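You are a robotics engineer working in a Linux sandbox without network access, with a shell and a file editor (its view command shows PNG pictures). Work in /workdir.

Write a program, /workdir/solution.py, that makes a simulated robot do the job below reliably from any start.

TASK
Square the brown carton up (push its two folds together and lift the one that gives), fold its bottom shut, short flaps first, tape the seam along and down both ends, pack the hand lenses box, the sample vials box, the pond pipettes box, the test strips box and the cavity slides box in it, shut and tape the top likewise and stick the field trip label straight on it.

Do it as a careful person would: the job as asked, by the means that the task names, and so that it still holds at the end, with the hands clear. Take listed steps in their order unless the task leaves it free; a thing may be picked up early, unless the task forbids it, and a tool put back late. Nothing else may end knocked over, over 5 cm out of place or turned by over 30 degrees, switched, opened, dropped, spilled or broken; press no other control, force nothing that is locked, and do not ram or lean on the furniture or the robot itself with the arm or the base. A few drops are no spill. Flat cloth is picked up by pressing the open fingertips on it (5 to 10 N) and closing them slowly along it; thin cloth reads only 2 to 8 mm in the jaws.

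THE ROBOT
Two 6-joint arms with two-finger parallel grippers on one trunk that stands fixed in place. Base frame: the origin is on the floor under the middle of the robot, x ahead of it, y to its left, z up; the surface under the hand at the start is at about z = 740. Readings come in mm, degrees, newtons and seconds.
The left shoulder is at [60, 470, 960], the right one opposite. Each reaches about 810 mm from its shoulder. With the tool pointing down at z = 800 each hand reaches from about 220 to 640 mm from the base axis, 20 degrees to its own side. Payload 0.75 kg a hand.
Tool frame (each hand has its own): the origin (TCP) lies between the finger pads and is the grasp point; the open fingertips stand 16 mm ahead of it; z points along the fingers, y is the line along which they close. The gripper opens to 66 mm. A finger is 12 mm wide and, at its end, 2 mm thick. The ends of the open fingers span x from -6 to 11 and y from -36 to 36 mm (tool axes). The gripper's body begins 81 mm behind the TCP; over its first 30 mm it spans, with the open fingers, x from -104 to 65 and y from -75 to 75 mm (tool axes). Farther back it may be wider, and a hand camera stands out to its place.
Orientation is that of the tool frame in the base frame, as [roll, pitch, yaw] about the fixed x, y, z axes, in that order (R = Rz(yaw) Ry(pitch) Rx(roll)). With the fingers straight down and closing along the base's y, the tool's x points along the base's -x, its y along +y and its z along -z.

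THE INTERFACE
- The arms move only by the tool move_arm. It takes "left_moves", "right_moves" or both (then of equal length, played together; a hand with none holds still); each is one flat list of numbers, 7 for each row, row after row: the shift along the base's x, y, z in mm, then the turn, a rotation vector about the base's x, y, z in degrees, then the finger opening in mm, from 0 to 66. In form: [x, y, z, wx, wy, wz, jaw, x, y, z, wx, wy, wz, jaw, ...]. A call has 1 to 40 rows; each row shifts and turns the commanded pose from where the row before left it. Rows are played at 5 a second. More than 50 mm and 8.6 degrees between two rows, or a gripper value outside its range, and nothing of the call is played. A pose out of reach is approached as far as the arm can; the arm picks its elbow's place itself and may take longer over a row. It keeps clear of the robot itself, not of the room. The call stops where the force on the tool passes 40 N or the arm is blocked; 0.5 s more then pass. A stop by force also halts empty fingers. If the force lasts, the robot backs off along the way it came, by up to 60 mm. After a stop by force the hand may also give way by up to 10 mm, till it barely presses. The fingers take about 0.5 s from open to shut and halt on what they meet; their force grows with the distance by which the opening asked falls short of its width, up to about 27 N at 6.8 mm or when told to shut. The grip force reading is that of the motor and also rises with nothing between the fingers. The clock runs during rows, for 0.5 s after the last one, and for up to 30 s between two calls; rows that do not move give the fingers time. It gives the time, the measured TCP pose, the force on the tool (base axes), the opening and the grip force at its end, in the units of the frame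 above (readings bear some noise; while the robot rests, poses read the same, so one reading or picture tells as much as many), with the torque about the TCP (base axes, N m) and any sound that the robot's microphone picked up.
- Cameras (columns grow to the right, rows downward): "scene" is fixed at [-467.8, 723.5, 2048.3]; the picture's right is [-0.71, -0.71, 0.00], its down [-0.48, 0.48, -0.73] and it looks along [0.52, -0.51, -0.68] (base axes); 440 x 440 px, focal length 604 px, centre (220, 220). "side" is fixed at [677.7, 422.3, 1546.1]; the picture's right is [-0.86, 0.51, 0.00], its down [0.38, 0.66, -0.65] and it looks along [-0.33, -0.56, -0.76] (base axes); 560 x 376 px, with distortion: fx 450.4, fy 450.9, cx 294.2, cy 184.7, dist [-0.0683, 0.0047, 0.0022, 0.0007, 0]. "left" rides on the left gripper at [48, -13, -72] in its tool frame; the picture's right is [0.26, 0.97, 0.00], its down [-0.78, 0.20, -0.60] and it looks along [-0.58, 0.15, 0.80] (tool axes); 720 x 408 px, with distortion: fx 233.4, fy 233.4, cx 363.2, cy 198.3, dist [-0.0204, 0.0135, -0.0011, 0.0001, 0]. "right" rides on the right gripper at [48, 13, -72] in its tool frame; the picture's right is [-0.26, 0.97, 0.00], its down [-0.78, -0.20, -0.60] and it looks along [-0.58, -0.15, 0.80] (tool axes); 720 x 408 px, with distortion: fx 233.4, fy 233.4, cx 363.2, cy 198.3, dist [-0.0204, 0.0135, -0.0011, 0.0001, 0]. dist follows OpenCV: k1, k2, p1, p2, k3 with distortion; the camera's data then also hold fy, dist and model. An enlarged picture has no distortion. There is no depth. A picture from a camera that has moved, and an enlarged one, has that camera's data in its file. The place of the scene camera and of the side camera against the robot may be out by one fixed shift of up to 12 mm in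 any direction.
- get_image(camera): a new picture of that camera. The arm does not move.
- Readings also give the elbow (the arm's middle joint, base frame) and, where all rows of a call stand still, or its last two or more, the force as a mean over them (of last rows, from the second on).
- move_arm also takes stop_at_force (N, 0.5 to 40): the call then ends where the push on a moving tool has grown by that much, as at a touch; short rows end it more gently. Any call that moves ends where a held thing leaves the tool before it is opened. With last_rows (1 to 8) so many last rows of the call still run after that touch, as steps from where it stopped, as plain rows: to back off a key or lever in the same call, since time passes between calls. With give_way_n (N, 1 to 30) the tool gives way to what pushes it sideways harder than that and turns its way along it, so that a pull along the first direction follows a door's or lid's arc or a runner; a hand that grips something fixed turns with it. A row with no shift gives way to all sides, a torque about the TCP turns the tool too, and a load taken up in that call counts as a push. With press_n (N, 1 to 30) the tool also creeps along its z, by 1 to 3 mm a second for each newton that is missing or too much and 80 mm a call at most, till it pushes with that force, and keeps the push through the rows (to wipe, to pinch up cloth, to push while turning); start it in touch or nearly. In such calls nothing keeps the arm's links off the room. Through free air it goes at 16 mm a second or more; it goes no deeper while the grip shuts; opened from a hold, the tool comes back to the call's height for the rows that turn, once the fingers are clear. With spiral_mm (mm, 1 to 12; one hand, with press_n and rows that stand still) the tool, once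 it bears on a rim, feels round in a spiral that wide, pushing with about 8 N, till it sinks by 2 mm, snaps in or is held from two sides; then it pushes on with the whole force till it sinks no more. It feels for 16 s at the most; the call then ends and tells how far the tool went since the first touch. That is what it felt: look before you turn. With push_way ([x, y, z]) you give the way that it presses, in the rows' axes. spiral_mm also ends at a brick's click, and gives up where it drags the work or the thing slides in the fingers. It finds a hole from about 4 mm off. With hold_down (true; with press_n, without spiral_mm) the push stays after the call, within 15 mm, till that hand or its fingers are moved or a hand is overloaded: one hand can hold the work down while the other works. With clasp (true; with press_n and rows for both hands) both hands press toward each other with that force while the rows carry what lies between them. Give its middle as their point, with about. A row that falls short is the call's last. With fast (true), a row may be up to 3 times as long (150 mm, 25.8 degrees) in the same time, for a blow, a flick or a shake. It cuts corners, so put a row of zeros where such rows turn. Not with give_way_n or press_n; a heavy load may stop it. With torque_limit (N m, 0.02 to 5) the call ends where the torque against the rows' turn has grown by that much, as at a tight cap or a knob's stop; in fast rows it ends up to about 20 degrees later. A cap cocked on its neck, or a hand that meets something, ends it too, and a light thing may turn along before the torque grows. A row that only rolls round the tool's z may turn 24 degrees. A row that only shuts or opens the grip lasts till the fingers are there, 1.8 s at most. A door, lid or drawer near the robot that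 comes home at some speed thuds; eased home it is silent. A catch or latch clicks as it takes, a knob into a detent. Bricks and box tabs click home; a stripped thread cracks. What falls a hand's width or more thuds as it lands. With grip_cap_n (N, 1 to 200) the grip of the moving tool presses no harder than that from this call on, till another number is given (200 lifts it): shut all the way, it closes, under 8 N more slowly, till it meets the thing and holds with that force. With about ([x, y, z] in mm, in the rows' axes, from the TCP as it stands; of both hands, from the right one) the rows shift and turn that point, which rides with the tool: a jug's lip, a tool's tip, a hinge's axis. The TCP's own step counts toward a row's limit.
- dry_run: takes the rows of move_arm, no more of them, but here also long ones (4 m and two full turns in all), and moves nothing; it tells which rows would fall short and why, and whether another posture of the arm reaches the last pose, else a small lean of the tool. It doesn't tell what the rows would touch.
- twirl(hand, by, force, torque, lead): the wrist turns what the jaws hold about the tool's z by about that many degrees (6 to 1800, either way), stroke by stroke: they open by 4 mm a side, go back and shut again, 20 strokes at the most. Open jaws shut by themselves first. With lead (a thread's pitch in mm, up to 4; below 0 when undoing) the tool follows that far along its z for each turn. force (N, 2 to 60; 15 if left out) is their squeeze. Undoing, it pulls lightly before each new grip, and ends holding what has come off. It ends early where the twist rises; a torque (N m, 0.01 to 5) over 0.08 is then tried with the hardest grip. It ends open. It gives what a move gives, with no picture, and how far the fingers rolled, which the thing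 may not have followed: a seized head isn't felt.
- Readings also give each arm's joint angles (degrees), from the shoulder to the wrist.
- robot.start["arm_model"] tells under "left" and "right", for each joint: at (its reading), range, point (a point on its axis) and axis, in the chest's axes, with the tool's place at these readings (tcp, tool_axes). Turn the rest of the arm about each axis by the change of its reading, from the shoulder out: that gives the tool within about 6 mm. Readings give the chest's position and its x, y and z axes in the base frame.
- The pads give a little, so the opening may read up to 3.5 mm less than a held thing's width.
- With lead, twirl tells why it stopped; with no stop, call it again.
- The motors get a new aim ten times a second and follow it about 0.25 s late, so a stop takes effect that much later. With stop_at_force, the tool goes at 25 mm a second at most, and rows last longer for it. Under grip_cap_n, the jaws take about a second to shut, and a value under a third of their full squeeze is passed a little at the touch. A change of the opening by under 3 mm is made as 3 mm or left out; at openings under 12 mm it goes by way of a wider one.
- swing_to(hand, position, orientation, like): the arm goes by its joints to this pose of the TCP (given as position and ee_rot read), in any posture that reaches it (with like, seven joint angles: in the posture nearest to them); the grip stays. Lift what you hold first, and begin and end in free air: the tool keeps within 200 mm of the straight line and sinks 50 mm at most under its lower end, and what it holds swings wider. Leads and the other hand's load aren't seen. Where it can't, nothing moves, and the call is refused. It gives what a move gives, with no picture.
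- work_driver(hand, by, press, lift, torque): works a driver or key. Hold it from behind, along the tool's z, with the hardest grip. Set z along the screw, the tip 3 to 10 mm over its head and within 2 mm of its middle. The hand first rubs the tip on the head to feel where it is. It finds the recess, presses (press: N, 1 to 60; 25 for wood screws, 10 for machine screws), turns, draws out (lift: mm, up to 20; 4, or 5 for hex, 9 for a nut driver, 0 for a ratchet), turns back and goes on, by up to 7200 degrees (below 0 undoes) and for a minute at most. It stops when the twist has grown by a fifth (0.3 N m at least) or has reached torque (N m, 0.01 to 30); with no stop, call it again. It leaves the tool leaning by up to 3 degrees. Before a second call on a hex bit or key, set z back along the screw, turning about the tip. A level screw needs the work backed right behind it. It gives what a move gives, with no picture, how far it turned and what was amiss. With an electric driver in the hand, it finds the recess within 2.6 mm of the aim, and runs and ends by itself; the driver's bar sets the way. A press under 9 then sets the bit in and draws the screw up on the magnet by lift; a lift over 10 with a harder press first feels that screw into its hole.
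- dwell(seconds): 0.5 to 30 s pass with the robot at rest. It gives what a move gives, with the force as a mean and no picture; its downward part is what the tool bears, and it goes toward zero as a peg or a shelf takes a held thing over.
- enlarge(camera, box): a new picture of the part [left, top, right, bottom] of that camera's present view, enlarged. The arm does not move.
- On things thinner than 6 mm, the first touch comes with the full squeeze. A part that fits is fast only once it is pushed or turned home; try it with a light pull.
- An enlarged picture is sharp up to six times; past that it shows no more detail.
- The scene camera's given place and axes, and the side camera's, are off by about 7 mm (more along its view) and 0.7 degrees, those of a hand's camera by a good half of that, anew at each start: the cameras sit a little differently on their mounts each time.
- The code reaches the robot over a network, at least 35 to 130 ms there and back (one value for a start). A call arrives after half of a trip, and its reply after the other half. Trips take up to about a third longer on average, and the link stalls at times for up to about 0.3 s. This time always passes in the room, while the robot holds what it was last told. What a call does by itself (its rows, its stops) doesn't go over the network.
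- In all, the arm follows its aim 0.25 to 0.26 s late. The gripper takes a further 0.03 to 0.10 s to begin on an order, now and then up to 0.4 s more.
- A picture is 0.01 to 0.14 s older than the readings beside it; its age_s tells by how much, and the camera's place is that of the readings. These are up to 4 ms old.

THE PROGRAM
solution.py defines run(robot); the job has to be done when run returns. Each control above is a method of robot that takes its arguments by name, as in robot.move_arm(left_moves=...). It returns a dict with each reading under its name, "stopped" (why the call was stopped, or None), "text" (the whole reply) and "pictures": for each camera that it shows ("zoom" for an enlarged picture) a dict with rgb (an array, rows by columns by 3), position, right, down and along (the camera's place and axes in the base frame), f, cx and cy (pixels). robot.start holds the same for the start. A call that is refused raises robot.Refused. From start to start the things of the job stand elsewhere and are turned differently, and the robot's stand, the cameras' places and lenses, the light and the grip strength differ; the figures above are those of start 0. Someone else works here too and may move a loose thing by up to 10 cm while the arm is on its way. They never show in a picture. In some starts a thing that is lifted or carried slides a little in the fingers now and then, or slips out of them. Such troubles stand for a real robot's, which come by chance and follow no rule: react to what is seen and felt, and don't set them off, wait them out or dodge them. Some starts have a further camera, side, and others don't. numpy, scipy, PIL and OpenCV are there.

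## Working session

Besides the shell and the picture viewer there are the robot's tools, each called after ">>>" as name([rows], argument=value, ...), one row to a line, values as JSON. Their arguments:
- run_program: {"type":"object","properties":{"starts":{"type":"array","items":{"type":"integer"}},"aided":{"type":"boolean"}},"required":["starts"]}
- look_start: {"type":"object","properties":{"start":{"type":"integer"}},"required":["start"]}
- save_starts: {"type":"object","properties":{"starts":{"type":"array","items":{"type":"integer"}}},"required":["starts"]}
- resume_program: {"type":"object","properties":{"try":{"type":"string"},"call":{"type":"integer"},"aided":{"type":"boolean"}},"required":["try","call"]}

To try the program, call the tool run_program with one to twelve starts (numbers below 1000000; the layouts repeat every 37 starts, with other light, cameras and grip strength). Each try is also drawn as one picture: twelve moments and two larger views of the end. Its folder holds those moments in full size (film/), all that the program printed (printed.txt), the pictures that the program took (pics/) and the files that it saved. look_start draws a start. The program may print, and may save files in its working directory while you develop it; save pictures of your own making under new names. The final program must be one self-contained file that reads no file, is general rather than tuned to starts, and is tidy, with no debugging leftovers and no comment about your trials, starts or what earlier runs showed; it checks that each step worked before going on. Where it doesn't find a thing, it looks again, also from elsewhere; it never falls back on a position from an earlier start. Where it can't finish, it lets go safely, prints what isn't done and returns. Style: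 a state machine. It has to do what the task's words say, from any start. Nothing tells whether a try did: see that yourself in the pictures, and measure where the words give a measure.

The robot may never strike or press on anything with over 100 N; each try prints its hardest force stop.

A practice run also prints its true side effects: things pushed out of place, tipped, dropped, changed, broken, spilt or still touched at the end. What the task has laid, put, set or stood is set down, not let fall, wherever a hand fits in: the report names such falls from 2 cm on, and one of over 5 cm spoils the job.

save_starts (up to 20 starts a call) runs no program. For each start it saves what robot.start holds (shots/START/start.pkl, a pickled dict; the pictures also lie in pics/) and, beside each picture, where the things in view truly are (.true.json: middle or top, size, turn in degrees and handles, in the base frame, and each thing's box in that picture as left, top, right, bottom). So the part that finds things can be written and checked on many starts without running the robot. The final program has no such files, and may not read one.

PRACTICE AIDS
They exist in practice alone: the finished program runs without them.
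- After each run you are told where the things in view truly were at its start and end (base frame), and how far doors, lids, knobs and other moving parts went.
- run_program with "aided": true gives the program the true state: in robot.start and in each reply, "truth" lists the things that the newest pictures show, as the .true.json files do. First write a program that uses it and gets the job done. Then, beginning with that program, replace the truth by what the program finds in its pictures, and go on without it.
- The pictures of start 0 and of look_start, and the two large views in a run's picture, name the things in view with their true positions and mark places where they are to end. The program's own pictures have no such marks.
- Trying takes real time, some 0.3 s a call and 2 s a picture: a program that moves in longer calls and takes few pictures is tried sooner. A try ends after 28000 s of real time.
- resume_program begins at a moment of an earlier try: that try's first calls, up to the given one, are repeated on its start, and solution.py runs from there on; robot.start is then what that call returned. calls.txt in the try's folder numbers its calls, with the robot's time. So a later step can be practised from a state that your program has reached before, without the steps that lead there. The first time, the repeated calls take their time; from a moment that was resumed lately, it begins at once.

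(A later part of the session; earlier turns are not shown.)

```bash
cd /workdir && cat src/worker.py src/model.py src/sight.py
```

```text
OTHER = dict(zip(HANDS, HANDS[::-1]))
FEEDER = (-62, -27, -80), (62, 96, 1)


class Worker:
    """Knows where the things are, looks for them, and moves the arms among them."""

    def __init__(self, rig, eyes):
        self.rig, self.eyes = rig, eyes
        self.carton, self.boxes, self.gun, self.label, self.edge = None, {}, None, None, None
        self.load, self.busy = {}, set()

    def box_blocks(self, *left_out):
        return [block(T, -BOXES[name] / 2, BOXES[name] / 2) for name, T in self.boxes.items() if name not in left_out]

    def things(self, *left_out):
        """The fixed and the loose things as obstacles."""
        blocks = FIXTURES + self.box_blocks(*left_out)
        if self.carton and "carton" not in left_out:
            blocks += self.carton.blocks()
        if self.gun is not None and "gun" not in left_out:
            blocks += [block(self.gun, *part) for part in GUN_PARTS]
        if self.label is not None:
            blocks.append(block(self.label, *FEEDER))
            if "label" not in left_out:
                blocks += moved(LABEL_WHOLE, self.label)
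        return blocks

    def go(self, hand, joints, jaw=None, without=()):
        arm, other = self.rig.arms[hand], self.rig.arms[OTHER[hand]]
        blocks = self.things(*without) + arm_blocks(other.hand, other.joints, other.width)
        on_tool = np.vstack([hand_skin(max(arm.width, jaw or 0)), self.load.get(hand, np.zeros((0, 3)))])
        way = find_way(hand, arm.goal_joints, joints, on_tool, blocks)
        arm.jaw = arm.jaw if jaw is None else float(jaw)
        self.rig.sweep({hand: way})

    def begin(self, hand, poses, jaw=None, without=()):
        """Brings a hand through free air to the first of these poses, in a posture that serves for all of them."""
        joints, spare = best_posture(hand, poses)
        if spare < -2:
            raise Trouble(f"the {hand} arm cannot reach {poses[0][:3, 3].round()}")
        self.go(hand, joints, jaw, without)

    def park(self, *hands):
        for hand in hands:
            if np.abs(self.rig.arms[hand].goal_joints - PARKED[hand]).max() > 3:
                self.go(hand, PARKED[hand])

    def find(self, name, finder, point, size, fresh=True):
        """What a finder makes of pictures from here or, failing that, from elsewhere."""
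        if fresh:
            self.eyes.glance(point, size)
        found = finder()
        nearer = sorted(set(HANDS) - self.busy, key=lambda hand: np.linalg.norm(point - SHOULDER[hand]))
        places = [point] + [vec(420, y, TABLE) for y in (-150, 200, -500)]
        outlooks = [(hand, T, at) for at in places for pair in zip(*(lookouts(hand, at) for hand in nearer))
                    for hand, T in zip(nearer, pair)]
        for hand, T, at in outlooks:
            if found is not None:
                break
            joints, spare = best_posture(hand, [T])
            other = self.rig.arms[OTHER[hand]]
            blocks = self.things() + arm_blocks(other.hand, other.joints, other.width)
            if spare > 3 and clearance(arm_skin(hand, joints, hand_skin(OPEN)), blocks) > 40:
                log("   lookout", name, hand)  # dev
                self.go(hand, joints, OPEN)
                self.eyes.glance(at, size + 300, keep=True)
                found = finder()
        if found is None:
            raise Trouble(f"the {name} is not to be seen")
        return found

    def find_carton(self, guess, **doubts):
        self.carton = guess
        self.carton = self.find("carton", lambda: self.eyes.carton(guess, **doubts), guess.pose[:3, 3], 480)

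    def measure_carton(self, guess=None, **doubts):
        """Measures the carton as well as can be while the hands stay where they are; gives its rim frame."""
        guess = guess or self.carton
        self.eyes.glance(guess.pose[:3, 3], 480)
        self.carton = self.eyes.carton(guess, doubt=5.0, **doubts) or guess
        return self.carton.rim

    def confirm_carton(self, **doubts):
        """Looks again before the hands touch the carton; gives its rim frame."""
        distance, turn = gap(self.carton.rim, self.measure_carton(**doubts))
        if distance > 14 or turn > 6:
            raise Trouble("the carton is not where it was")
        return self.carton.rim

    def find_box(self, name, fresh=True):
        guess = self.boxes.get(name)
        hiding = self.carton.blocks() + self.box_blocks(name)
        point = vec(400, 150, TABLE) if guess is None else guess[:3, 3]
        self.boxes[name] = self.find(name + " box", lambda: self.eyes.box(name, guess, hiding), point, 260, fresh)

    def find_level(self, kind, guess, fresh=True):
        point = np.append(np.mean(ANYWHERE[kind], axis=0), TABLE) if guess is None else guess[:3, 3]
        return self.find(kind, lambda: self.eyes.level_thing(kind, guess), point, {"gun": 400, "label": 200}[kind], fresh)

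    def draw_back(self, hand):
        """Opens a hand a little and takes it away from the work, back along its fingers and up."""
        arm = self.rig.arms[hand]
        if arm.jaw < 10 and arm.width > 1:
            self.rig.grip(hand, min(arm.width + 14, OPEN), grip_cap_n=FULL_GRIP_N)
        for shift in (10 * Z - 50 * arm.goal[:3, 2], 70 * Z):
            if clearance(apply(arm.goal, hand_skin(arm.width)), self.things()) < 40:
                with contextlib.suppress(Trouble):
                    self.rig.move(**{hand: shifted(arm.goal, shift)}, step=15)
        arm.restart()


WALL, FLAP, CARD = 91.0, 70.0, 4.0
LONG, SHORT = 210.0, 140.0
BOXES = {"hand lenses": vec(86, 52, 32), "sample vials": vec(80, 54, 34), "pond pipettes": vec(104, 38, 28),
         "test strips": vec(78, 40, 26), "cavity slides": vec(82, 32, 22)}
PACKING = {"hand lenses": (-41, 0, 6), "sample vials": (30, 0, 6), "pond pipettes": (-1, -4, 39),
           "test strips": (-53, -16, 38), "cavity slides": (48, -16, 40)}
GUN_PARTS = [((-153, -30, -14), (-15, -6, 14)), ((-16, -50, -29), (93, 63, 29)), ((90, -63, -29), (154, -10, 29))]
GUN_SKIN = np.vstack([skin(*part) for part in GUN_PARTS])
GUN_GRIP, GUN_ROLLER, GUN_NOSE = vec(-78, -18, 0), vec(142, -51, 1), vec(154, 0, -29)
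GUN_MASS_AT, GUN_WEIGHT, ROLLER_RADIUS = vec(15, -5, 0), 6.0, 12.0
FINGERTIP = vec(5, 0, 16.5)
PINCH = vec(5, 0, 12)
LABEL_HALF, LABEL_BEND, LABEL_PINCH = vec(32, 50, 0.2), vec(0, -17, 0), vec(0, -37, 0)
MAT = TABLE + 1.0
SIDES = ("front", "right", "back", "left")


class Carton:
    """The carton: u runs along its front wall, v toward its top flaps, w toward its back wall."""

    ROLL = {"lying": 0.0, "bottom up": -90.0, "upright": 90.0}

    def __init__(self, stance, x, y, yaw, opening=90.0, bottom=(0, 0, 0, 0), top=(0, 0, 0, 0)):
        self.stance, self.x, self.y, self.yaw, self.opening = stance, x, y, yaw, opening
        self.flaps = {"bottom": np.array(bottom, float), "top": np.array(top, float)}

    def but(self, **changes):
        return Carton(**{**dict(stance=self.stance, x=self.x, y=self.y, yaw=self.yaw, opening=self.opening),
                         **self.flaps, **changes})

    def with_flaps(self, angles):
        return self.but(**{self.end: angles})

    @property
    def end(self):
        """Which end is the upper one."""
        return "top" if self.stance == "upright" else "bottom"

    @property
    def order(self):
        """Which of the upper flaps are the near, the far, the left and the right one."""
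        return [2, 0, 3, 1] if self.stance == "upright" else [0, 2, 3, 1]

    @property
    def upper(self):
        return dict(zip(("near", "far", "left", "right"), self.flaps[self.end][self.order]))

    def folded(self, **angles):
        """The carton with some of its upper flaps at other angles."""
        return self.with_flaps(np.array(list({**self.upper, **angles}.values()))[np.argsort(self.order)])

    @property
    def pose(self):
        """The frame in the middle of the four walls."""
        height = {"lying": CARD + SHORT / 2 * np.sin(np.radians(self.opening)),
                  "bottom up": WALL / 2 + FLAP + 2, "upright": WALL / 2 + 2}[self.stance]
        return pose(rot(Z, self.yaw) @ rot(X, self.ROLL[self.stance]), (self.x, self.y, MAT + height))

    @property
    def rim(self):
        """The level frame between the hinges of the upper long flaps: x along the seam, y away from the robot."""
        return pose(rot(Z, self.yaw), self.pose[:3, 3] + Z * WALL / 2)

    @property
    def foot(self):
        """The level frame under the middle of the front wall of the lying carton."""
        return pose(rot(Z, self.yaw), vec(self.x, self.y, MAT)) @ pose(None, -X * self.slant[0] / 2)

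    @property
    def slant(self):
        return rot(Y, -self.opening) @ X * SHORT

    def panels(self):
        """Each wall and flap by name, as a frame and two corners of a box in it."""
        corner, C, panels = -(X * LONG + self.slant) / 2, self.pose, {}
        for k, (side, edge) in enumerate(zip(SIDES, (X * LONG, self.slant, -X * LONG, -self.slant))):
            along, half = unit(edge), np.linalg.norm(edge) / 2
            W = C @ pose(np.column_stack([along, Y, np.cross(along, Y)]), corner + edge / 2)
            reach = WALL / 2 - CARD * (k % 2)
            panels[side] = W, (-half, -reach, -CARD), (half, reach, 0)
            for end, sign in (("bottom", -1), ("top", 1)):
                hinge = W @ pose(rot(X, sign * self.flaps[end][k]), (0, sign * reach, -CARD / 2))
                panels[side, end] = (hinge, (3 - half, min(0, sign * FLAP), -CARD / 2),
                                     (half - 3, max(0, sign * FLAP), CARD / 2))
            corner = corner + edge
        return panels

    def corners(self):
        return np.vstack([apply(T, list(itertools.product(*zip(low, high)))) for T, low, high in self.panels().values()])

    def blocks(self):
        """The carton as obstacles: the walls with all between them, and each flap."""
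        half = vec(LONG + abs(self.slant[0]), WALL, self.slant[2]) / 2 + (CARD, 0, CARD)
        flaps = [block(T, np.subtract(low, 2), np.add(high, 2)) for name, (T, low, high) in self.panels().items() if name not in SIDES]
        return [block(self.pose, -half, half)] + flaps


# Hue and its leeway (degrees), and the least saturation, in the plane of log(red / green) and log(green / blue).
PAINTS = {"card": (58, 34, 0.21), "tape": (66, 16, 0.72), "red": (3, 24, 0.3), "mat": (-132, 40, 0.13),
          "hand lenses": (150, 30, 0.27), "sample vials": (84, 13, 0.27), "pond pipettes": (48, 21, 0.33),
          "test strips": (-62, 32, 0.25), "cavity slides": (-126, 28, 0.3)}
TABLE_TINT = vec(-0.06, 0.08)
EDGES = np.array([s for s in itertools.product((-1, 0, 1), repeat=3) if s.count(0) == 1], float)


def ramp(values, low, high):
    return np.clip((values - low) / (high - low), 0, 1).astype(np.float32)


def tint_of(rgb):
    return -np.diff(np.log(rgb + np.float32(8)), axis=-1)


def colour_cast(views):
    """A camera's cast, from how it shows the bare table."""
    spots = np.array([(x, y, TABLE) for x in range(290, 700, 15) for y in range(-660, 420, 15)])
    seen = np.vstack([sample(view.rgb, pixels[view.sees(pixels)]) for view in views for pixels in [view.project(spots)]])
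    tints = tint_of(seen[(seen.min(1) > 105) & (seen.max(1) < 245)]) - TABLE_TINT
    tints = tints[np.linalg.norm(tints, axis=1) < 0.25]
    return np.median(tints, axis=0) if len(tints) > 50 else np.zeros(2)


def paint(view, name):
    """How much each pixel has the colour of this name, from 0 to 1."""
    if name not in view.paints:
        smooth = cv2.GaussianBlur(view.rgb.astype(np.float32), (0, 0), 0.7)
        a, b = np.moveaxis(tint_of(smooth) - view.cast, -1, 0)
        strength, light = np.hypot(a, b), smooth.max(-1)
        if name == "robot":
            found = ramp(strength, 0.22, 0.14) * ramp(light, 125, 95) * (1 - paint(view, "mat") * ramp(light, 50, 70))
        elif name == "white":
            found = ramp(smooth.min(-1), 115, 175)
        elif name == "dark":
            found = ramp(light, 150, 110) * ramp(strength, 0.4, 0.3)
        else:
            hue, leeway, least = PAINTS[name]
            off = np.abs(wrap(np.degrees(np.arctan2(b, a)) - hue))
            found = ramp(off, leeway * 1.25, leeway * 0.75) * ramp(strength, least * 0.7, least * 1.4)
        view.paints[name] = found
    return view.paints[name]


def moved(blocks, T):
    return [(into @ inverse(T), half) for into, half in blocks]


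def first_hit(eye, points, blocks):
    """How far along each ray from the eye through a point it meets a block: 1 at the point, infinite if never."""
    if not blocks:
        return np.full(len(points), np.inf)
    into, half = map(np.array, zip(*blocks))
    start = (into[:, :3, :3] @ eye + into[:, :3, 3])[..., None]
    way = into[:, :3, :3] @ (points - eye).T + 1e-9
    a, b = (-half[..., None] - start) / way, (half[..., None] - start) / way
    enter, leave = np.minimum(a, b).max(1), np.maximum(a, b).min(1)
    return np.where((enter < leave) & (enter > 0), enter, np.inf).min(0)


def outline(view, own, hiding, spacing):
    """Points on the outline that blocks have in a view: their block, their place in it and in the room, and the way out."""
    into, half = map(np.array, zip(*own))
    eye = into[:, :3, :3] @ view.eye + into[:, :3, 3]
    part, edge = np.nonzero((EDGES * eye[:, None] > half[:, None]).sum(2) == 1)
    along = 1 - np.abs(EDGES[edge])
    counts = np.round(2 * (half[part] * along).sum(1) / spacing).astype(int)
    shares = np.concatenate([(np.arange(n) + 0.5) / max(n, 1) * 2 - 1 for n in counts] + [[]])
    part, edge, along = (np.repeat(a, counts, axis=0) for a in (part, edge, along))
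    local = (EDGES[edge] + along * shares[:, None]) * half[part]
    out = np.cross(along, local - eye[part])
    out *= (np.sign((out * local).sum(1)) / np.linalg.norm(out, axis=1))[:, None]
    points = np.einsum("nji,nj->ni", into[part, :3, :3], local - into[part, :3, 3])
    out = np.einsum("nji,nj->ni", into[part, :3, :3], out)
    keep = view.sees(view.project(points), 4) & (first_hit(view.eye, points - out, hiding) > 0.995)
    for beyond in (1.0, 5.0):
        keep &= np.isinf(first_hit(view.eye, points + beyond * out, own))
    return part[keep], local[keep], points[keep], out[keep]


def find_edges(view, name, points, out, reach):
    """How far out from each point the paint ends, whether it does, and whether the robot is in the way."""
    grain = np.median(np.linalg.norm(points - view.eye, axis=1)) / view.f
    step = max(reach / 24, 0.5 * grain, 0.25)
    wide = int(np.ceil(max(3.5, 2.5 * grain) / step))
    steps = (np.arange(-wide - int(reach / step), wide + int(reach / step)) + 0.5) * step
    pixels = view.project(points[:, None] + steps[:, None] * out[:, None])

    def means(values):
        sums = np.pad(np.cumsum(values, axis=1), ((0, 0), (1, 0)))
        runs = (sums[:, wide:] - sums[:, :-wide]) / wide
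        return runs[:, :-wide], runs[:, wide:]

    inside, outside = means(sample(paint(view, name), pixels))
    blind = ~view.sees(pixels) | (name != "white" and sample(paint(view, "robot"), pixels) > 0.5)
    covered = np.maximum(*means(blind)) > 0.45
    offsets = steps[wide - 1:len(steps) - wide] + step / 2
    drop = (inside - outside) * ~covered
    rows, best = np.arange(len(points)), (drop * (1 - 0.4 * (offsets / reach) ** 2)).argmax(1)
    found = (drop[rows, best] > 0.2 + 0.25 * inside[rows, best]) & (best > 0) & (best < len(offsets) - 1)
    return offsets[best], found, ~found & covered[:, len(offsets) // 2], grain


class Fit:
    """The numbers with which a shape's outlines best meet those in the pictures.

    shape(numbers) lists the parts, each as the name of a paint, its blocks and the blocks that may hide them.
    """

    def __init__(self, views, shape, guess, spread, reach=20.0, spacing=7.0):
        self.views, self.shape, self.spacing = views, shape, spacing
        self.guess, self.spread = np.array(guess, float), np.array(spread, float)
        self.numbers = self.guess.copy()
        while reach > 4:
            self.improve(reach)
            reach *= 0.62
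        self.improve(4.0)
        self.improve(3.5)

    def improve(self, reach):
        size, parts = len(self.numbers), self.shape(self.numbers)
        nudged = [self.shape(self.numbers + d) for d in np.eye(size) * 0.05]
        rows, misses, noise, looked = [np.zeros((0, size + 2 * len(self.views)))], [[]], [[]], 0
        for k, (name, own, hiding) in enumerate(parts):
            frames = np.linalg.inv([[into for into, _ in other[k][1]] for other in nudged])
            for j, view in enumerate(self.views):
                part, local, points, out = outline(view, own, hiding, self.spacing)
                if len(points) < 3:
                    continue
                offsets, found, covered, grain = find_edges(view, name, points, out, reach)
                after = np.einsum("knij,nj->kni", frames[..., :3, :3][:, part], local) + frames[..., :3, 3][:, part]
                row = np.zeros((len(points), rows[0].shape[1]))
                row[:, :size] = ((after - points) * out).sum(2).T / 0.05
                row[:, size + 2 * j:size + 2 * j + 2] = out @ view.place[:3, :2] * view.doubt
                rows.append(row[found])
                misses.append(offsets[found])
                noise.append(np.full(found.sum(), np.hypot(1.5, 1.5 * grain)))
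                looked += np.sum(~covered)
        J, misses, noise = np.vstack(rows), np.concatenate(misses), np.concatenate(noise)
        prior = np.concatenate([self.spread, np.ones(2 * len(self.views))]) ** -2.0
        pull = np.pad(self.guess - self.numbers, (0, 2 * len(self.views))) * prior
        change = np.zeros(len(prior))
        for scale in np.geomspace(reach, max(reach / 6, 1.0), 5):
            weights = 1 / (1 + ((misses - J @ change) / scale) ** 2) ** 2 / noise ** 2
            normal = J.T @ (J * weights[:, None]) + np.diag(prior)
            change = np.linalg.solve(normal, J.T @ (misses * weights) + pull)
        self.numbers = self.numbers + change[:size]
        self.doubts = np.sqrt(np.diag(np.linalg.inv(normal)))[:size]
        self.hits = int(np.sum(np.abs(misses - J @ change) < 2.2))
        self.share, self.score = self.hits / max(looked, 1), 3 * self.hits - 2 * looked


def cover(views, name, points, hiding=()):
    """How much of this paint the views show at each point, and how many of them see the point."""
    total, weight = np.zeros(len(points)), np.zeros(len(points))
    for view in views:
        pixels = view.project(points)
        seen = view.sees(pixels) & (first_hit(view.eye, points, hiding) > 0.99)
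        sight = seen * ramp(view.f / np.linalg.norm(points - view.eye, axis=1), 0.15, 0.6)
        if name != "dark":
            sight = sight * (1 - sample(paint(view, "robot"), pixels))
        total, weight = total + sight * sample(paint(view, name), pixels), weight + sight
    return total / np.maximum(weight, 1e-6), weight


def search(views, parts, yaws, low, high, cell=5.0, taken=()):
    """The level place between two corners where flat patches of paint best show; with it, how well they do.

    Each part is a paint, a height, the blocks that have the paint, and how much it counts.
    """
    xs, ys = (np.arange(a, b, cell) for a, b in zip(low, high))
    floor = np.stack(np.meshgrid(xs, ys, indexing="ij"), -1).reshape(-1, 2)
    radius = max(np.linalg.norm(into[:2, 3]) + np.linalg.norm(half[:2]) for part in parts for into, half in part[2]) + 15
    near = np.arange(-int(radius / cell), int(radius / cell) + 1) * cell
    patch = np.stack(np.meshgrid(near, near, [0.0], indexing="ij"), -1).reshape(-1, 3)
    scores = np.zeros((len(yaws), len(xs), len(ys)))
    for name, height, blocks, counts in parts:
        points = np.column_stack([floor, np.full(len(floor), height)])
        share, weight = cover(views, name, points)
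        shown = share * weight / (weight + 0.3) * (distances(points, taken) > 0 if taken else 1)
        for score, yaw in zip(scores, yaws):
            away = distances(patch @ rot(Z, yaw), blocks).reshape(len(near), -1)
            inside, ring = away <= 0, (away > 3) & (away < 15)
            kernel = inside / inside.sum() - 0.5 * ring / ring.sum()
            score += counts * cv2.filter2D(shown.reshape(len(xs), -1), -1, kernel, borderType=cv2.BORDER_CONSTANT)
    k, i, j = np.unravel_index(scores.argmax(), scores.shape)
    return vec(xs[i], ys[j], yaws[k]), scores.max()
```

```bash
cd /workdir && cat src/shapes.py src/dev.py
```

```text
HERE = np.eye(4)


def level(x, y, yaw, z):
    return pose(rot(Z, yaw), (x, y, z))


def disc(middle, radius, thickness):
    half = radius * vec(np.cos(np.pi / 12), np.sin(np.pi / 12), 0) + Z * thickness / 2
    return [block(pose(rot(Z, a), middle), -half, half) for a in range(0, 180, 30)]


def box_looks(name):
    """The coloured part of a box and its white stripe."""
    half = BOXES[name] / 2
    return [block(HERE, -half * (1, 0.56, 1), half)], [block(HERE, -half, half * (1, -0.56, 1))]


def panel_blocks(carton):
    return [block(*panel) for panel in carton.panels().values()]


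GUN_HANDLE = [block(HERE, (-152, -30, -11), (-21, -6, 11)), block(HERE, (-152, -26, -15), (-21, -10, 15))]
GUN_PLATE = [block(HERE, (-37, -40, -30), (130, 29, -24)), block(HERE, (-37, -30, -25), (-19, -6, -13))]
GUN_HUB, GUN_ROLL = disc((38, 9, 25.5), 37, 1), disc((38, 9, 0), 54, 48)
LABEL_WHITE, LABEL_WHOLE = [block(HERE, -LABEL_HALF, LABEL_HALF - 13 * Y)], [block(HERE, -LABEL_HALF, LABEL_HALF)]
FEEDER_TOP = [block(HERE, (-60, -15, -1), (-36, 92, 1)), block(HERE, (36, -15, -1), (60, 92, 1)),
              block(HERE, (-60, 54, -1), (60, 92, 1))]
MAT_TOP = [block(HERE, (-150, -200, -0.5), (150, 200, 0.5))]
GUN_LEVEL, LABEL_LEVEL = TABLE + 29.0, TABLE + 75.5


def fit_level(views, looks, T, spread=(20, 20, 15, 1.0), reach=14.0, hiding=()):
    """Fits a thing that lies level near T. Its looks list a paint, blocks and hiding blocks for each part."""
    def shape(numbers):
        at = level(*numbers)
        return [(name, moved(own, at), moved(others, at) + list(hiding)) for name, own, others in looks]

    fit = Fit(views, shape, (*T[:2, 3], yaw_of(T), T[2, 3]), spread, reach, 5.0)
    fit.pose = level(*fit.numbers[:3], T[2, 3])
    return fit


def fit_box(views, name, T, reach=14.0, hiding=()):
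    fits = [fit_level(views, [(name, *box_looks(name))], T @ pose(rot(Z, turn)), reach=reach, hiding=hiding) for turn in (0, 180)]
    return max(fits, key=lambda fit: fit.score)


def search_box(views, name, low, high, taken=()):
    size = BOXES[name]
    own = [block(HERE, -size * (0.5, 0.42, 0.5), size * (0.5, 0.42, 0.5))]
    at, _ = search(views, [(name, TABLE + size[2] - 6, own, 1.0)], np.arange(0, 180, 10), low, high, taken=taken)
    return level(*at, TABLE + size[2] / 2)


GUN_LOOKS = [("red", GUN_HANDLE + GUN_HUB, GUN_ROLL)]
LABEL_LOOKS = [("white", LABEL_WHITE, [])]


def search_gun(views, low, high):
    parts = [("red", GUN_LEVEL + 8, GUN_HANDLE, 1.0), ("red", GUN_LEVEL + 26, disc((38, 9, 0), 37, 1), 1.0)]
    return level(*search(views, parts, np.arange(-180, 180, 5), low, high, cell=6.0)[0], GUN_LEVEL)


def search_label(views, low, high):
    parts = [("white", LABEL_LEVEL, LABEL_WHITE, 1.0), ("dark", LABEL_LEVEL, FEEDER_TOP, 1.5)]
    return level(*search(views, parts, np.arange(-160, -19, 7), low, high)[0], LABEL_LEVEL)


def fit_carton(views, guess, reach=20.0, hiding=(), spread=(20, 20, 10), opening=0.0, flaps=(0, 0, 0, 0)):
    """Fits the carton's place and, as far as they are given a spread, its opening and its upper flaps."""
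    spreads = np.array([*spread, opening, *flaps], float)
    free = spreads > 0
    every = np.array([guess.x, guess.y, guess.yaw, guess.opening, *guess.flaps[guess.end]])

    def carton(numbers):
        every[free] = numbers
        return guess.but(**dict(zip(("x", "y", "yaw", "opening"), every))).with_flaps(every[4:])

    fit = Fit(views, lambda numbers: [("card", panel_blocks(carton(numbers)), list(hiding))], every[free], spreads[free], reach)
    fit.carton = carton(fit.numbers)
    return fit


def search_carton(views, guess, low, high, yaws):
    height = guess.pose[2, 3]
    corners = guess.but(x=0, y=0, yaw=0).corners()
    half = np.ptp(corners, axis=0) / 2 if guess.stance == "lying" else vec(LONG, SHORT, WALL) / 2 + CARD
    at, _ = search(views, [("card", height, [block(HERE, -half, half)], 1.0)], yaws, low, high, cell=8.0)
    return guess.but(**dict(zip(("x", "y", "yaw"), at)))


def likeliest_flaps(views, guess):
    """The carton with each upper flap at the angle at which its outline shows best."""
    def showing(carton, side):
        blocks = dict(zip(carton.panels(), panel_blocks(carton)))
        flap, score = list(blocks).index((side, carton.end)), 0.0
        for view in views:
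            part, _, points, out = outline(view, list(blocks.values()), [], 7.0)
            if np.sum(part == flap) > 2:
                _, found, covered, _ = find_edges(view, "card", points[part == flap], out[part == flap], 7.0)
                score += found.sum() - 0.7 * np.sum(~found & ~covered)
        return score

    for k in (0, 2, 1, 3):
        angles = guess.flaps[guess.end]
        tried = [guess.with_flaps(np.where(np.arange(4) == k, a, angles)) for a in [angles[k], *range(-70, 91, 10)]]
        scores = [showing(carton, SIDES[k]) for carton in tried]
        if max(scores) > scores[0] + 8:
            guess = tried[int(np.argmax(scores))]
    return guess


def fit_gun_in_hand(views, tool, guess, spread, reach):
    """Fits how the gun hangs in the jaws: its swing, its pitch, its twist and how far it has slid along and across."""
    def shape(numbers):
        G = tool @ gun_in_hand(*numbers)
        red, roll, plate = (moved(blocks, G) for blocks in (GUN_HANDLE + GUN_HUB, GUN_ROLL, GUN_PLATE))
        return [("red", red, roll + plate), ("tape", roll, red[:2] + plate)]

    return Fit(views, shape, guess, spread, reach, 4.0)


def fit_box_in_hand(views, name, T):
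    """Fits how far a held box has slid and tipped in the jaws from the pose T."""
    def place(numbers):
        return T @ pose(rot(Y, numbers[0]), (numbers[1], numbers[2], numbers[3]))

    def shape(numbers):
        return [(name, *(moved(blocks, place(numbers)) for blocks in box_looks(name)))]

    fit = Fit(views, shape, np.zeros(4), (12, 10, 1.5, 4), 14.0, 4.0)
    fit.pose = place(fit.numbers)
    return fit


def fit_label_in_hand(views, T):
    """Fits how a held label is turned and shifted from the pose T, and how far it droops."""
    def slid(numbers):
        return placed(rot(Z, numbers[0]), LABEL_PINCH, LABEL_PINCH + (numbers[1], numbers[2], 0))

    def shape(numbers):
        drooping = placed(rot(X, -numbers[3]), LABEL_PINCH, LABEL_PINCH + numbers[4] * Z)
        return [("white", moved(LABEL_WHITE, T @ slid(numbers) @ drooping), [])]

    fit = Fit(views, shape, (0, 0, 0, 6, 0), (3, 4, 4, 5, 2), 14.0, 4.0)
    fit.pose = T @ slid(fit.numbers)
    return fit


import os,pickle,time,json,sys
np.set_printoptions(precision=1,suppress=True,linewidth=220)
LOG=open('log.txt','w',buffering=1); DEV={}
def log(*a,**k): print(*[round(float(x),2) if isinstance(x,(float,np.floating)) else x for x in a],file=LOG,**k)
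def things(r):
    t=r['truth']
    if isinstance(t,dict): t=t['things']
    return {x['name'].replace('brown carton ',''):x for x in t}
class DevRig(Rig):
    quiet=True
    def __init__(s,robot):
        robot.start.setdefault('pictures',{}); super().__init__(robot); s.n=0; s.truth=things(robot.start) if robot.start.get('truth') else {}; s.fresh={}; s.reply={}
    def call(s,name,**k):
        s.n+=1; r=super().call(name,**k); s.reply=r
        if name=='move_arm': s.fresh={}
        if r.get('truth'): s.truth.update(things(r)); s.fresh.update(things(r))
        if name=='move_arm':
            hs=[h for h in HANDS if h+'_moves' in k]
            extra=[f'{a}={v}' for a,v in r.items() if not a.startswith(('left_','right_','chest','text','time_s','pictures','stopped','truth')) and 'joints allow' not in a and 'stops so far' not in a]
            if not s.quiet or r['stopped'] or extra: log(s.n,'t%.0f'%r['time_s'],*[f"{h[0]} p{a.pose[:3,3]} e{a.pose[:3,3]-a.goal[:3,3]} F{a.force.round()} w{a.width}" for h in hs for a in [s.arms[h]]],r['stopped'] or '',*extra)
        return r
def flat(v): return {k:x for k,x in v.__dict__.items() if k!='paints'}
def asview(d):
    v=View.__new__(View); v.__dict__.update(cast=np.zeros(2),doubt=.8 if d.get("hand") else 1.5); v.__dict__.update(d); v.paints={}; return v
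def ascarton(d):
    if d is None: return None
    c=Carton.__new__(Carton); c.__dict__.update(d); return c
def true_carton(T,guess):
    from scipy.optimize import least_squares
    fl={e:[T.get(f'{k} {e} flap',{}).get('now',a) for k,a in zip(SIDES,guess.flaps[e])] for e in ('bottom','top')}
    op=[T[k+' wall']['now'] if k!='back' else 180-T[k+' wall']['now'] for k in SIDES[1:] if k+' wall' in T]
    c=guess.but(opening=np.mean(op) if op else guess.opening,**fl)
    def miss(p):
        r=[]
        for k,(W,lo,hi) in c.but(x=p[0],y=p[1],yaw=p[2]).panels().items():
            n='brown carton' if k=='front' else k+' wall' if isinstance(k,str) else f'{k[0]} {k[1]} flap'
            if n in T: r.append(apply(W,(np.array(lo)+hi)/2)-T[n]['centre'])
        return np.ravel(r)
    if len(miss([0,0,0]))<6: return None,0
    f=least_squares(miss,[c.x,c.y,c.yaw]); return c.but(x=f.x[0],y=f.x[1],yaw=f.x[2]),np.abs(f.fun).max()
class DevEyes(Eyes):
    gauge=np.eye(4)
    def look(s,camera,point=None,size=0.):
        v=super().look(camera,point,size)
        if v: v.n=s.rig.n; v.cam=camera; pickle.dump(flat(v),open(f'pics/v{v.n:04d}.pkl','wb'))
        return v
    def T(s):
        G=s.gauge; out={}
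        for k,t in s.rig.fresh.items():
            t=dict(t); out[k]=t
            if 'centre' in t: t['centre']=apply(G,t['centre'])
            if 'yaw' in t: t['yaw']+=yaw_of(G)
            if 'handles' in t: t['handles']=apply(G,t['handles'])
        return out
    def q(s,kind,*a):
        f=s.last; pickle.dump((kind,a,[v.n for v in s.seen],s.T()),open(f'pics/q{s.rig.n:04d}_{len(os.listdir("pics"))}.pkl','wb'))
        return f'#{s.rig.n} '+''.join(v.cam[:2] if not v.hand else v.cam[0].upper() for v in s.seen[-6:])+f' {f.hits} {f.share:.2f} d{f.doubts[:3].max():.1f}'
    def carton(s,guess,**k):
        c=super().carton(guess,**k); tag=s.q('carton',dict(guess.__dict__),k); t,res=true_carton(s.T(),c or guess); F=lambda c:np.round(list(c.upper.values())).astype(int)
        log('   C',tag,*([c.stance[:2],vec(c.x,c.y,c.yaw,c.opening),F(c)] if c else ['NONE']),*(['| err',vec(c.x-t.x,c.y-t.y,c.yaw-t.yaw,c.opening-t.opening),F(t)] if c and t else ['| true',vec(t.x,t.y,t.yaw,t.opening),F(t)] if t else []),'res %.0f'%res if res>5 else '')
        return c
    def lv(s,name,T,tag,per):
        t=s.T().get(name) or (s.rig.truth.get(name) if s.gauge is DevEyes.gauge else None)
        if t and T is not None: s.pairs=getattr(s,'pairs',[])+[(vec(*t['centre']),T[:3,3])]
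        log('   '+name[:12],tag,'NONE' if T is None else vec(*T[:3,3],yaw_of(T)),*(['| err',vec(*(T[:3,3]-t['centre']),wrap(yaw_of(T)-t['yaw'],per)),'tilt %s'%t['tilt'] if t.get('tilt') else ''] if t and T is not None else ['| true',t['centre'],t['yaw'],t.get('tilt')] if t else []))
        return T
    def box(s,name,guess,hiding):
        T=super().box(name,guess,hiding); return s.lv(name+' box',T,s.q('box',name,guess,hiding),180)
    def level_thing(s,kind,guess):
        T=super().level_thing(kind,guess); return s.lv({'gun':'red tape gun','label':'field trip label'}[kind],T,s.q(kind,guess),360)
    def calibrate_fixed(s,parts,points):
        if getattr(s,'pairs',None):
            a,b=(np.array(x)[:,:2] for x in zip(*s.pairs)); A,B=a-a.mean(0),b-b.mean(0); R=rot(Z,np.degrees(np.arctan2((A[:,0]*B[:,1]-A[:,1]*B[:,0]).sum(),(A*B).sum())))
            s.gauge=pose(R,np.append(b.mean(0)-R[:2,:2]@a.mean(0),0)); log('   gauge',yaw_of(s.gauge),apply(s.gauge,(350,-160,0))-(350,-160,0))
        pickle.dump((parts,points),open('pics/parts.pkl','wb')); super().calibrate_fixed(parts,points)
    def true_gun(s):
        t=s.T().get('red tape gun')
        if not t: return None
        I=inverse(s.rig.right.pose); c=apply(I,t['centre']); d=c-apply(I,t['handles'][0])
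        sw=np.degrees(np.arctan2(d[0],d[2])); p=np.degrees(np.arcsin(d[1]/np.linalg.norm(d)))-10.4
        return sw,p,pose(gun_in_hand(sw,p)[:3,:3],c)
    def gun_in_hand(s,guess,unsure=False):
        n=super().gun_in_hand(guess,unsure); tag=s.q('hang',guess,unsure,s.rig.right.pose); t=s.true_gun()
        log('   hang',tag,n,*(['| true',vec(*t[:2]),'roller err',apply(gun_in_hand(*n),GUN_ROLLER)-apply(t[2],GUN_ROLLER)] if t and n is not None else [])); return n
    def box_in_hand(s,hand,name,held):
        H=super().box_in_hand(hand,name,held); tag=s.q('held',hand,name,held,s.rig.arms[hand].pose); t=s.T().get(name+' box'); P=s.rig.arms[hand].pose
        log('   held',tag,'NONE' if H is None else vec(*apply(held@inverse(H),(0,0,0)),*rotvec((held@inverse(H))[:3,:3])),*(['| true',apply(held@inverse(P),t['centre']),t.get('tilt')] if t else [])); return H
    def label_in_hand(s,hand,pinch):
        H=super().label_in_hand(hand,pinch); log('   label held',s.q('lheld',hand,pinch,s.rig.arms[hand].pose),s.last.numbers); return H
    def label_at(s,L):
        T=super().label_at(L); return s.lv('field trip label',T,s.q('lat',L),360)
    def bare_places(s,c):
        s.q('tape',dict(c.__dict__)); return super().bare_places(c)
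def side(job,P,size):
    e=job.eyes; return next(filter(None,(e.look(c,np.array(P,float),size) for c in ('side','scene') if c in e.lenses)),None)
def peek(job,size=400,always=False):
    if (DEV.get('peek') or always) and job.carton:
        side(job,job.carton.pose[:3,3]+30*Z,size); T=job.eyes.T(); ab=lambda k:''.join(w[0].upper() if w!='bottom' else 'b' for w in k.split()[:2]).replace('T','t').replace('W','w')
        log('   PEEK',job.rig.n,' '.join(f"{ab(k)}={v['now']:.0f}" for k,v in sorted(T.items()) if 'now' in v),*[f"{k[:4]}{apply(inverse(job.carton.rim),T[k+' box']['centre'])}t{T[k+' box']['tilt']}" for k in job.packed if k+' box' in T])
def trace_gun(job,stop,B):
    if DEV.get('trace'):
        side(job,apply(job.rig.right.pose,(20,0,140)),330); t=job.eyes.true_gun()
        log('   roll',job.rig.n,stop,'w',job.rig.right.width,*([vec(*t[:2]),apply(inverse(B)@job.rig.right.pose@t[2],GUN_ROLLER)] if t else []))
def peek_label(job,hand):
    if DEV.get('label',1):
        a=job.rig.arms[hand]; side(job,apply(a.pose,(0,0,40)),230); t=job.eyes.T().get('field trip label',{})
        log('   LABEL',job.rig.n,'w',a.width,'tip',apply(a.pose,FINGERTIP),'e',a.pose[:3,3]-a.goal[:3,3],*([t['centre'],'yaw %.0f'%t['yaw'],'tilt',t['tilt'],t['foot_top_z']] if t else []),*job.rig.sounds); job.rig.sounds.clear()
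class Stop(BaseException): pass
def failed(job,state,trouble):
    log('!! TROUBLE',state,job.rig.n,trouble); peek(job,560,True)
    if DEV.get('halt') is not None and sum(job.tries.values())>=DEV['halt']: raise Stop
def mark(job,state):
    g,e=job.rig,job.eyes; log('==',state,g.n,'t%.0f'%g.reply.get('time_s',0))
    if g.n==DEV.get('loaded'): return
    pickle.dump(dict(arms={h:dict(a.__dict__) for h,a in g.arms.items()},n=g.n,truth=g.truth,state=state,job={k:v for k,v in job.__dict__.items() if k not in('rig','eyes','carton')},carton=job.carton and dict(job.carton.__dict__),
        eyes=dict(casts=e.casts,fixes=e.fixes,gauge=e.gauge),lenses={c:{**flat(v),'rgb':None} for c,v in e.lenses.items()}),open(f'state_{g.n}.pkl','wb'))
    if state==DEV.get('stop'): raise Stop
def start(robot,run=None,n=None,state=None,quiet=True,**dev):
    DEV.update(dev); os.makedirs('pics',exist_ok=True); g=DevRig(robot); g.quiet=quiet; e=DevEyes(g); job=Job(g,e)
    if run:
        d=pickle.load(open(f'/workdir/runs/{run}/state_{n}.pkl','rb')); g.n=DEV['loaded']=n; g.truth=d['truth']
        for h in HANDS: g.arms[h].__dict__.update(d['arms'][h])
        job.__dict__.update(d['job']); job.carton=ascarton(d['carton']); e.__dict__.update(d['eyes']); e.lenses={c:asview(v) for c,v in d['lenses'].items()}; state=state or d['state']
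    return job,state or 'survey'
def play(job,state):
    try: job.run(state)
    except Stop: pass
```

```bash
cd /workdir && sed -n 272,476p src/job.py
```

```text
    # The boxes

    def work_zone(self, beyond=63):
        x = self.site("bottom up")["x"]
        return block(HERE, (x - 90, -420, TABLE - 20), (x + beyond, 135, TABLE + 60))

    def plan_carry(self, hand, name, T, places, packing=False):
        """A grip that serves on the box at T and at one of the places, or None."""
        others, fingers = self.things(name)[1:], hand_skin(OPEN)

        def free(tool, room):
            return (best_posture(hand, [shifted(tool, 60 * Z), tool])[1] > 3 and apply(tool, fingers)[:, 2].min() > TABLE + 2
                    and all(clearance(apply(shifted(tool, z * Z), fingers), others) > room for z in (0, 20, 40, 60)))

        for grab, held in box_grips(BOXES[name], packing):
            if free(T @ grab, 3):
                for place in places:
                    if (place @ held)[0, 0] < 0 if packing else free(place @ held, 6):
                        return grab, held, place
        return None

    def holds_box(self, hand, name):
        return abs(self.rig.arms[hand].width - BOXES[name][1] + 1) < 5

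    def take_box(self, hand, name, grab, held):
        rig, size, before = self.rig, BOXES[name], self.boxes[name]
        self.begin(hand, [shifted(before @ grab, 60 * Z), before @ grab], OPEN)
        self.busy.add(hand)
        self.find_box(name)
        distance, turn = gap(before, self.boxes[name])
        if distance > 14 or turn > 10:
            raise Trouble(f"the {name} box is not where it was")
        pick = self.boxes[name] @ grab
        rig.move(**{hand: shifted(pick, 22 * Z)}, step=20)
        rig.settle(hand, tries=1, within=2.0)
        rig.move(**{hand: pick}, step=10, hold=1)
        log("   pick", name, rig.arms[hand].pose[:3, 3] - pick[:3, 3])  # dev
        if rig.arms[hand].pose[2, 3] > pick[2, 3] + 7:
            raise Trouble(f"the fingers have landed on the {name} box")
        rig.grip(hand, SHUT, rows=6, grip_cap_n=BOX_GRIP_N)
        if not self.holds_box(hand, name):
            raise Trouble(f"the {name} box is not in the jaws")
        self.carried[hand], self.load[hand] = (name, held), apply(inverse(held), skin(-size / 2, size / 2))
        rig.move(**{hand: [shifted(pick, 12 * Z), shifted(pick, 60 * Z)]}, step=15)

    def set_box(self, hand, place, over=60.0):
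        """Sets the carried box down at a place, coming from so high over it."""
        rig, (name, held) = self.rig, self.carried[hand]
        self.begin(hand, [shifted(place @ held, over * Z), place @ held], without=[name])
        if not self.holds_box(hand, name):
            raise Trouble(f"the {name} box has left the jaws")
        seen = self.eyes.box_in_hand(hand, name, held)
        if seen is not None and np.any(np.array(gap(seen, held)) > (4, 6)):
            held = seen
            self.carried[hand] = name, held
        put = place @ held
        rig.move(**{hand: [shifted(put, over * Z), shifted(put, 40 * Z)]}, step=20, hold=1)
        rig.settle(hand, tries=1, within=1.5)
        rig.move(**{hand: put}, step=8, hold=1)
        log("   put", name, rig.arms[hand].pose[:3, 3] - put[:3, 3])  # dev
        if rig.arms[hand].pose[2, 3] > put[2, 3] + 9:
            raise Trouble(f"something is in the way of the {name} box")
        rig.grip(hand, min(BOXES[name][1] + 8, OPEN), grip_cap_n=FULL_GRIP_N)
        self.boxes[name] = place
        del self.carried[hand], self.load[hand]
        rig.move(**{hand: [shifted(put, 25 * Z), shifted(put, over * Z)]}, step=20)
        self.busy.discard(hand)

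    def return_box(self, hand):
        """Puts the carried box back where it was taken, if it is still in the jaws."""
        arm, (name, _) = self.rig.arms[hand], self.carried[hand]
        self.rig.move(**{hand: shifted(arm.goal, Z * np.clip(TABLE + 170 - arm.goal[2, 3], 10, 130))}, step=15)
        arm.restart()
        if self.holds_box(hand, name):
            self.set_box(hand, self.boxes[name])
        else:
            del self.carried[hand], self.load[hand]

    def remoteness(self, name):
        return np.linalg.norm(self.boxes[name][:2, 3] - SHOULDER["left"][:2])

    def nearest_first(self):
        return sorted(self.boxes, key=self.remoteness)

    def free_places(self, name, rows=range(190, 431, 40)):
        """Places for a box on the left, clear of the other things."""
        size, others = BOXES[name], self.things(name)[1:]
        spots = [vec(x, y, TABLE + size[2] / 2) for y in rows for x in np.arange(self.edge + 65, 521, 40)]
        places = [pose(rot(Z, bearing("left", at) + turn), at) for turn in (0, 60, 120) for at in spots]
        top = skin(-size / 2 + size[2] * Z, size / 2)
        return [T @ pose(rot(Z, turn)) for T in places if clearance(apply(T, top), others) > 35 for turn in (0, 180)]

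    def turn_box(self, name):
        """Pushes one end of a box that no grip reaches, so that it comes to point at the left arm."""
        T, size, others = self.boxes[name], BOXES[name], self.things(name)
        for way in box_pushes(T, size):
            if best_posture("left", way)[1] > 0 and min(clearance(apply(P, hand_skin(SHUT)), others) for P in way) > 2:
                self.park("right")
                self.begin("left", way, SHUT)
                self.rig.move(left=way[1:], step=8)
                self.find_box(name)
                return True
        return False

    def shift_box(self, name, places):
        """Carries a box to one of the places, if need be by way of another one or after turning it."""
        ways = [("left", places), ("right", places), ("left", self.free_places(name)),
                ("right", self.free_places(name, range(110, 0, -30)))]
        for _ in range(4):
            plans = ((way, self.plan_carry(way[0], name, self.boxes[name], way[1])) for way in ways)
            (hand, goals), plan = next((found for found in plans if found[1]), (ways[0], None))
            if plan:
                grab, held, place = plan
                self.park(OTHER[hand])
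                self.take_box(hand, name, grab, held)
                self.set_box(hand, place)
                self.find_box(name)
                if goals is places:
                    return
            elif not self.turn_box(name):
                break
        raise Trouble(f"no hand gets at the {name} box")

    def clear(self, zone, but=None):
        """Moves the boxes that lie in a zone to free places."""
        for name in self.nearest_first():
            if name != but and clearance(apply(self.boxes[name], skin(-BOXES[name] / 2, BOXES[name] / 2)), [zone]) < 0:
                self.shift_box(name, self.free_places(name))

    def pack_boxes(self):
        """Packs one box; the left hand first brings it to where the right one can take it upright."""
        name = next((name for name in BOXES if name in self.boxes), None)
        if name is None:
            self.park(*HANDS)
            return "fold_short_flaps"

        def plan(T):
            places = [packed(self.carton.rim, name) @ pose(rot(Z, turn)) for turn in (0, 180)]
            return self.plan_carry("right", name, T, places, packing=True)

        if not plan(self.boxes[name]):
            relay = vec(max(self.edge + 42, 270), 70, TABLE + BOXES[name][2] / 2)
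            self.clear(block(pose(None, relay), (-58, -70, -30), (58, 70, 30)), but=name)
            spots = [pose(rot(Z, yaw), relay + (x, y, 0)) for x, y in ((0, 0), (0, -8), (0, 10), (-10, 0)) for yaw in (85, 110, 60)]
            self.shift_box(name, [T @ pose(rot(Z, turn)) for T in spots if plan(T) for turn in (0, 180)])
        if not plan(self.boxes[name]):
            raise Trouble(f"the right hand cannot take the {name} box")
        grab, held, place = plan(self.boxes[name])
        self.park("left")
        self.take_box("right", name, grab, held)
        place = inverse(self.carton.rim) @ place
        self.set_box("right", self.confirm_carton() @ place, 125.0)
        self.packed[name] = self.boxes.pop(name)
        self.done.add(f"pack the {name} box")
        self.measure_carton()
        peek(self)  # dev
        return "pack_boxes"

    # Shutting the upper end

    def fold_short_flaps(self):
        """Folds both short flaps in, and leaves the right fingers standing between their edges to hold them."""
        rig, flaps = self.rig, self.carton.upper
        left, right = flaps["left"], flaps["right"]
        w, shares = np.interp(flaps["far"], [-45, 0], [33, 19]), np.linspace(0, 1, 10)

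        def arcs(B):
            return ([on_left_flap(B, a, force=np.interp(a - left, [0, 20], [0, 5])) for a in left + shares * (93 - left)],
                    [on_right_flap(B, a, w, force=np.interp(a - right, [0, 20], [0, 4.5])) for a in right + shares * (93 - right)])

        B = self.carton.rim
        lefts, rights = arcs(B)
        self.begin("left", [on_left_flap(B, left, 45)] + lefts, 30.0)
        self.begin("right", [shifted(on_right_flap(B, right, w, 14), 50 * Z)] + rights + [wedge(B, OPEN / 2, -36, w=w)], OPEN)
        B = self.confirm_carton()
        lefts, rights = arcs(B)
        rig.move(left=on_left_flap(B, left, 6), right=on_right_flap(B, right, w, 6), step=15, hold=1)
        rig.settle(*HANDS)
        rig.move(left=lefts, right=rights, step=9, hold=1)
        self.carton = self.carton.folded(left=63, right=63)
        B = self.measure_carton(self.carton.folded(left=100, right=100))
        rig.move(right=[wedge(B, u, z, -5 * Z, w) for u, z in ((42, -16), (31, -24), (31, -35))], step=5, hold=1)
        depth = apply(inverse(B) @ rig.right.pose, FINGERTIP)[2]
        log("   tip", apply(inverse(B) @ rig.right.pose, FINGERTIP))  # dev
        if depth > -22:
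            raise Trouble("the short flaps do not go down")
        B = self.measure_carton()
        rig.move(right=wedge(B, OPEN / 2, -31, -4 * Z, w), step=4, hold=1)
        rig.move(left=[on_left_flap(B, 85, 10), shifted(on_left_flap(B, 60, 50), 40 * Z)], step=15)
        self.measure_carton()
        self.busy.add("right")
        return "fold_near_flap"

    def pinch_long_flap(self, hand, angle):
        B = self.carton.rim
        self.begin(hand, [on_long_flap(hand, B, angle, 150, 65)] + [on_long_flap(hand, B, a) for a in (angle, 30, 78)], 44.0)
        self.rig.move(**{hand: [on_long_flap(hand, B, angle, 125), on_long_flap(hand, B, angle)]}, step=20, hold=1)
        self.rig.settle(hand, tries=1, within=1.5)
        width = self.rig.grip(hand, SHUT, grip_cap_n=FULL_GRIP_N)
        log("   pinch", hand, width)  # dev
        if width < 1:
            raise Trouble("the long flap is not in the jaws")

    def fold_near_flap(self):
        """Folds the near long flap over the short ones: by its edge while the carton is light, else by a push."""
```

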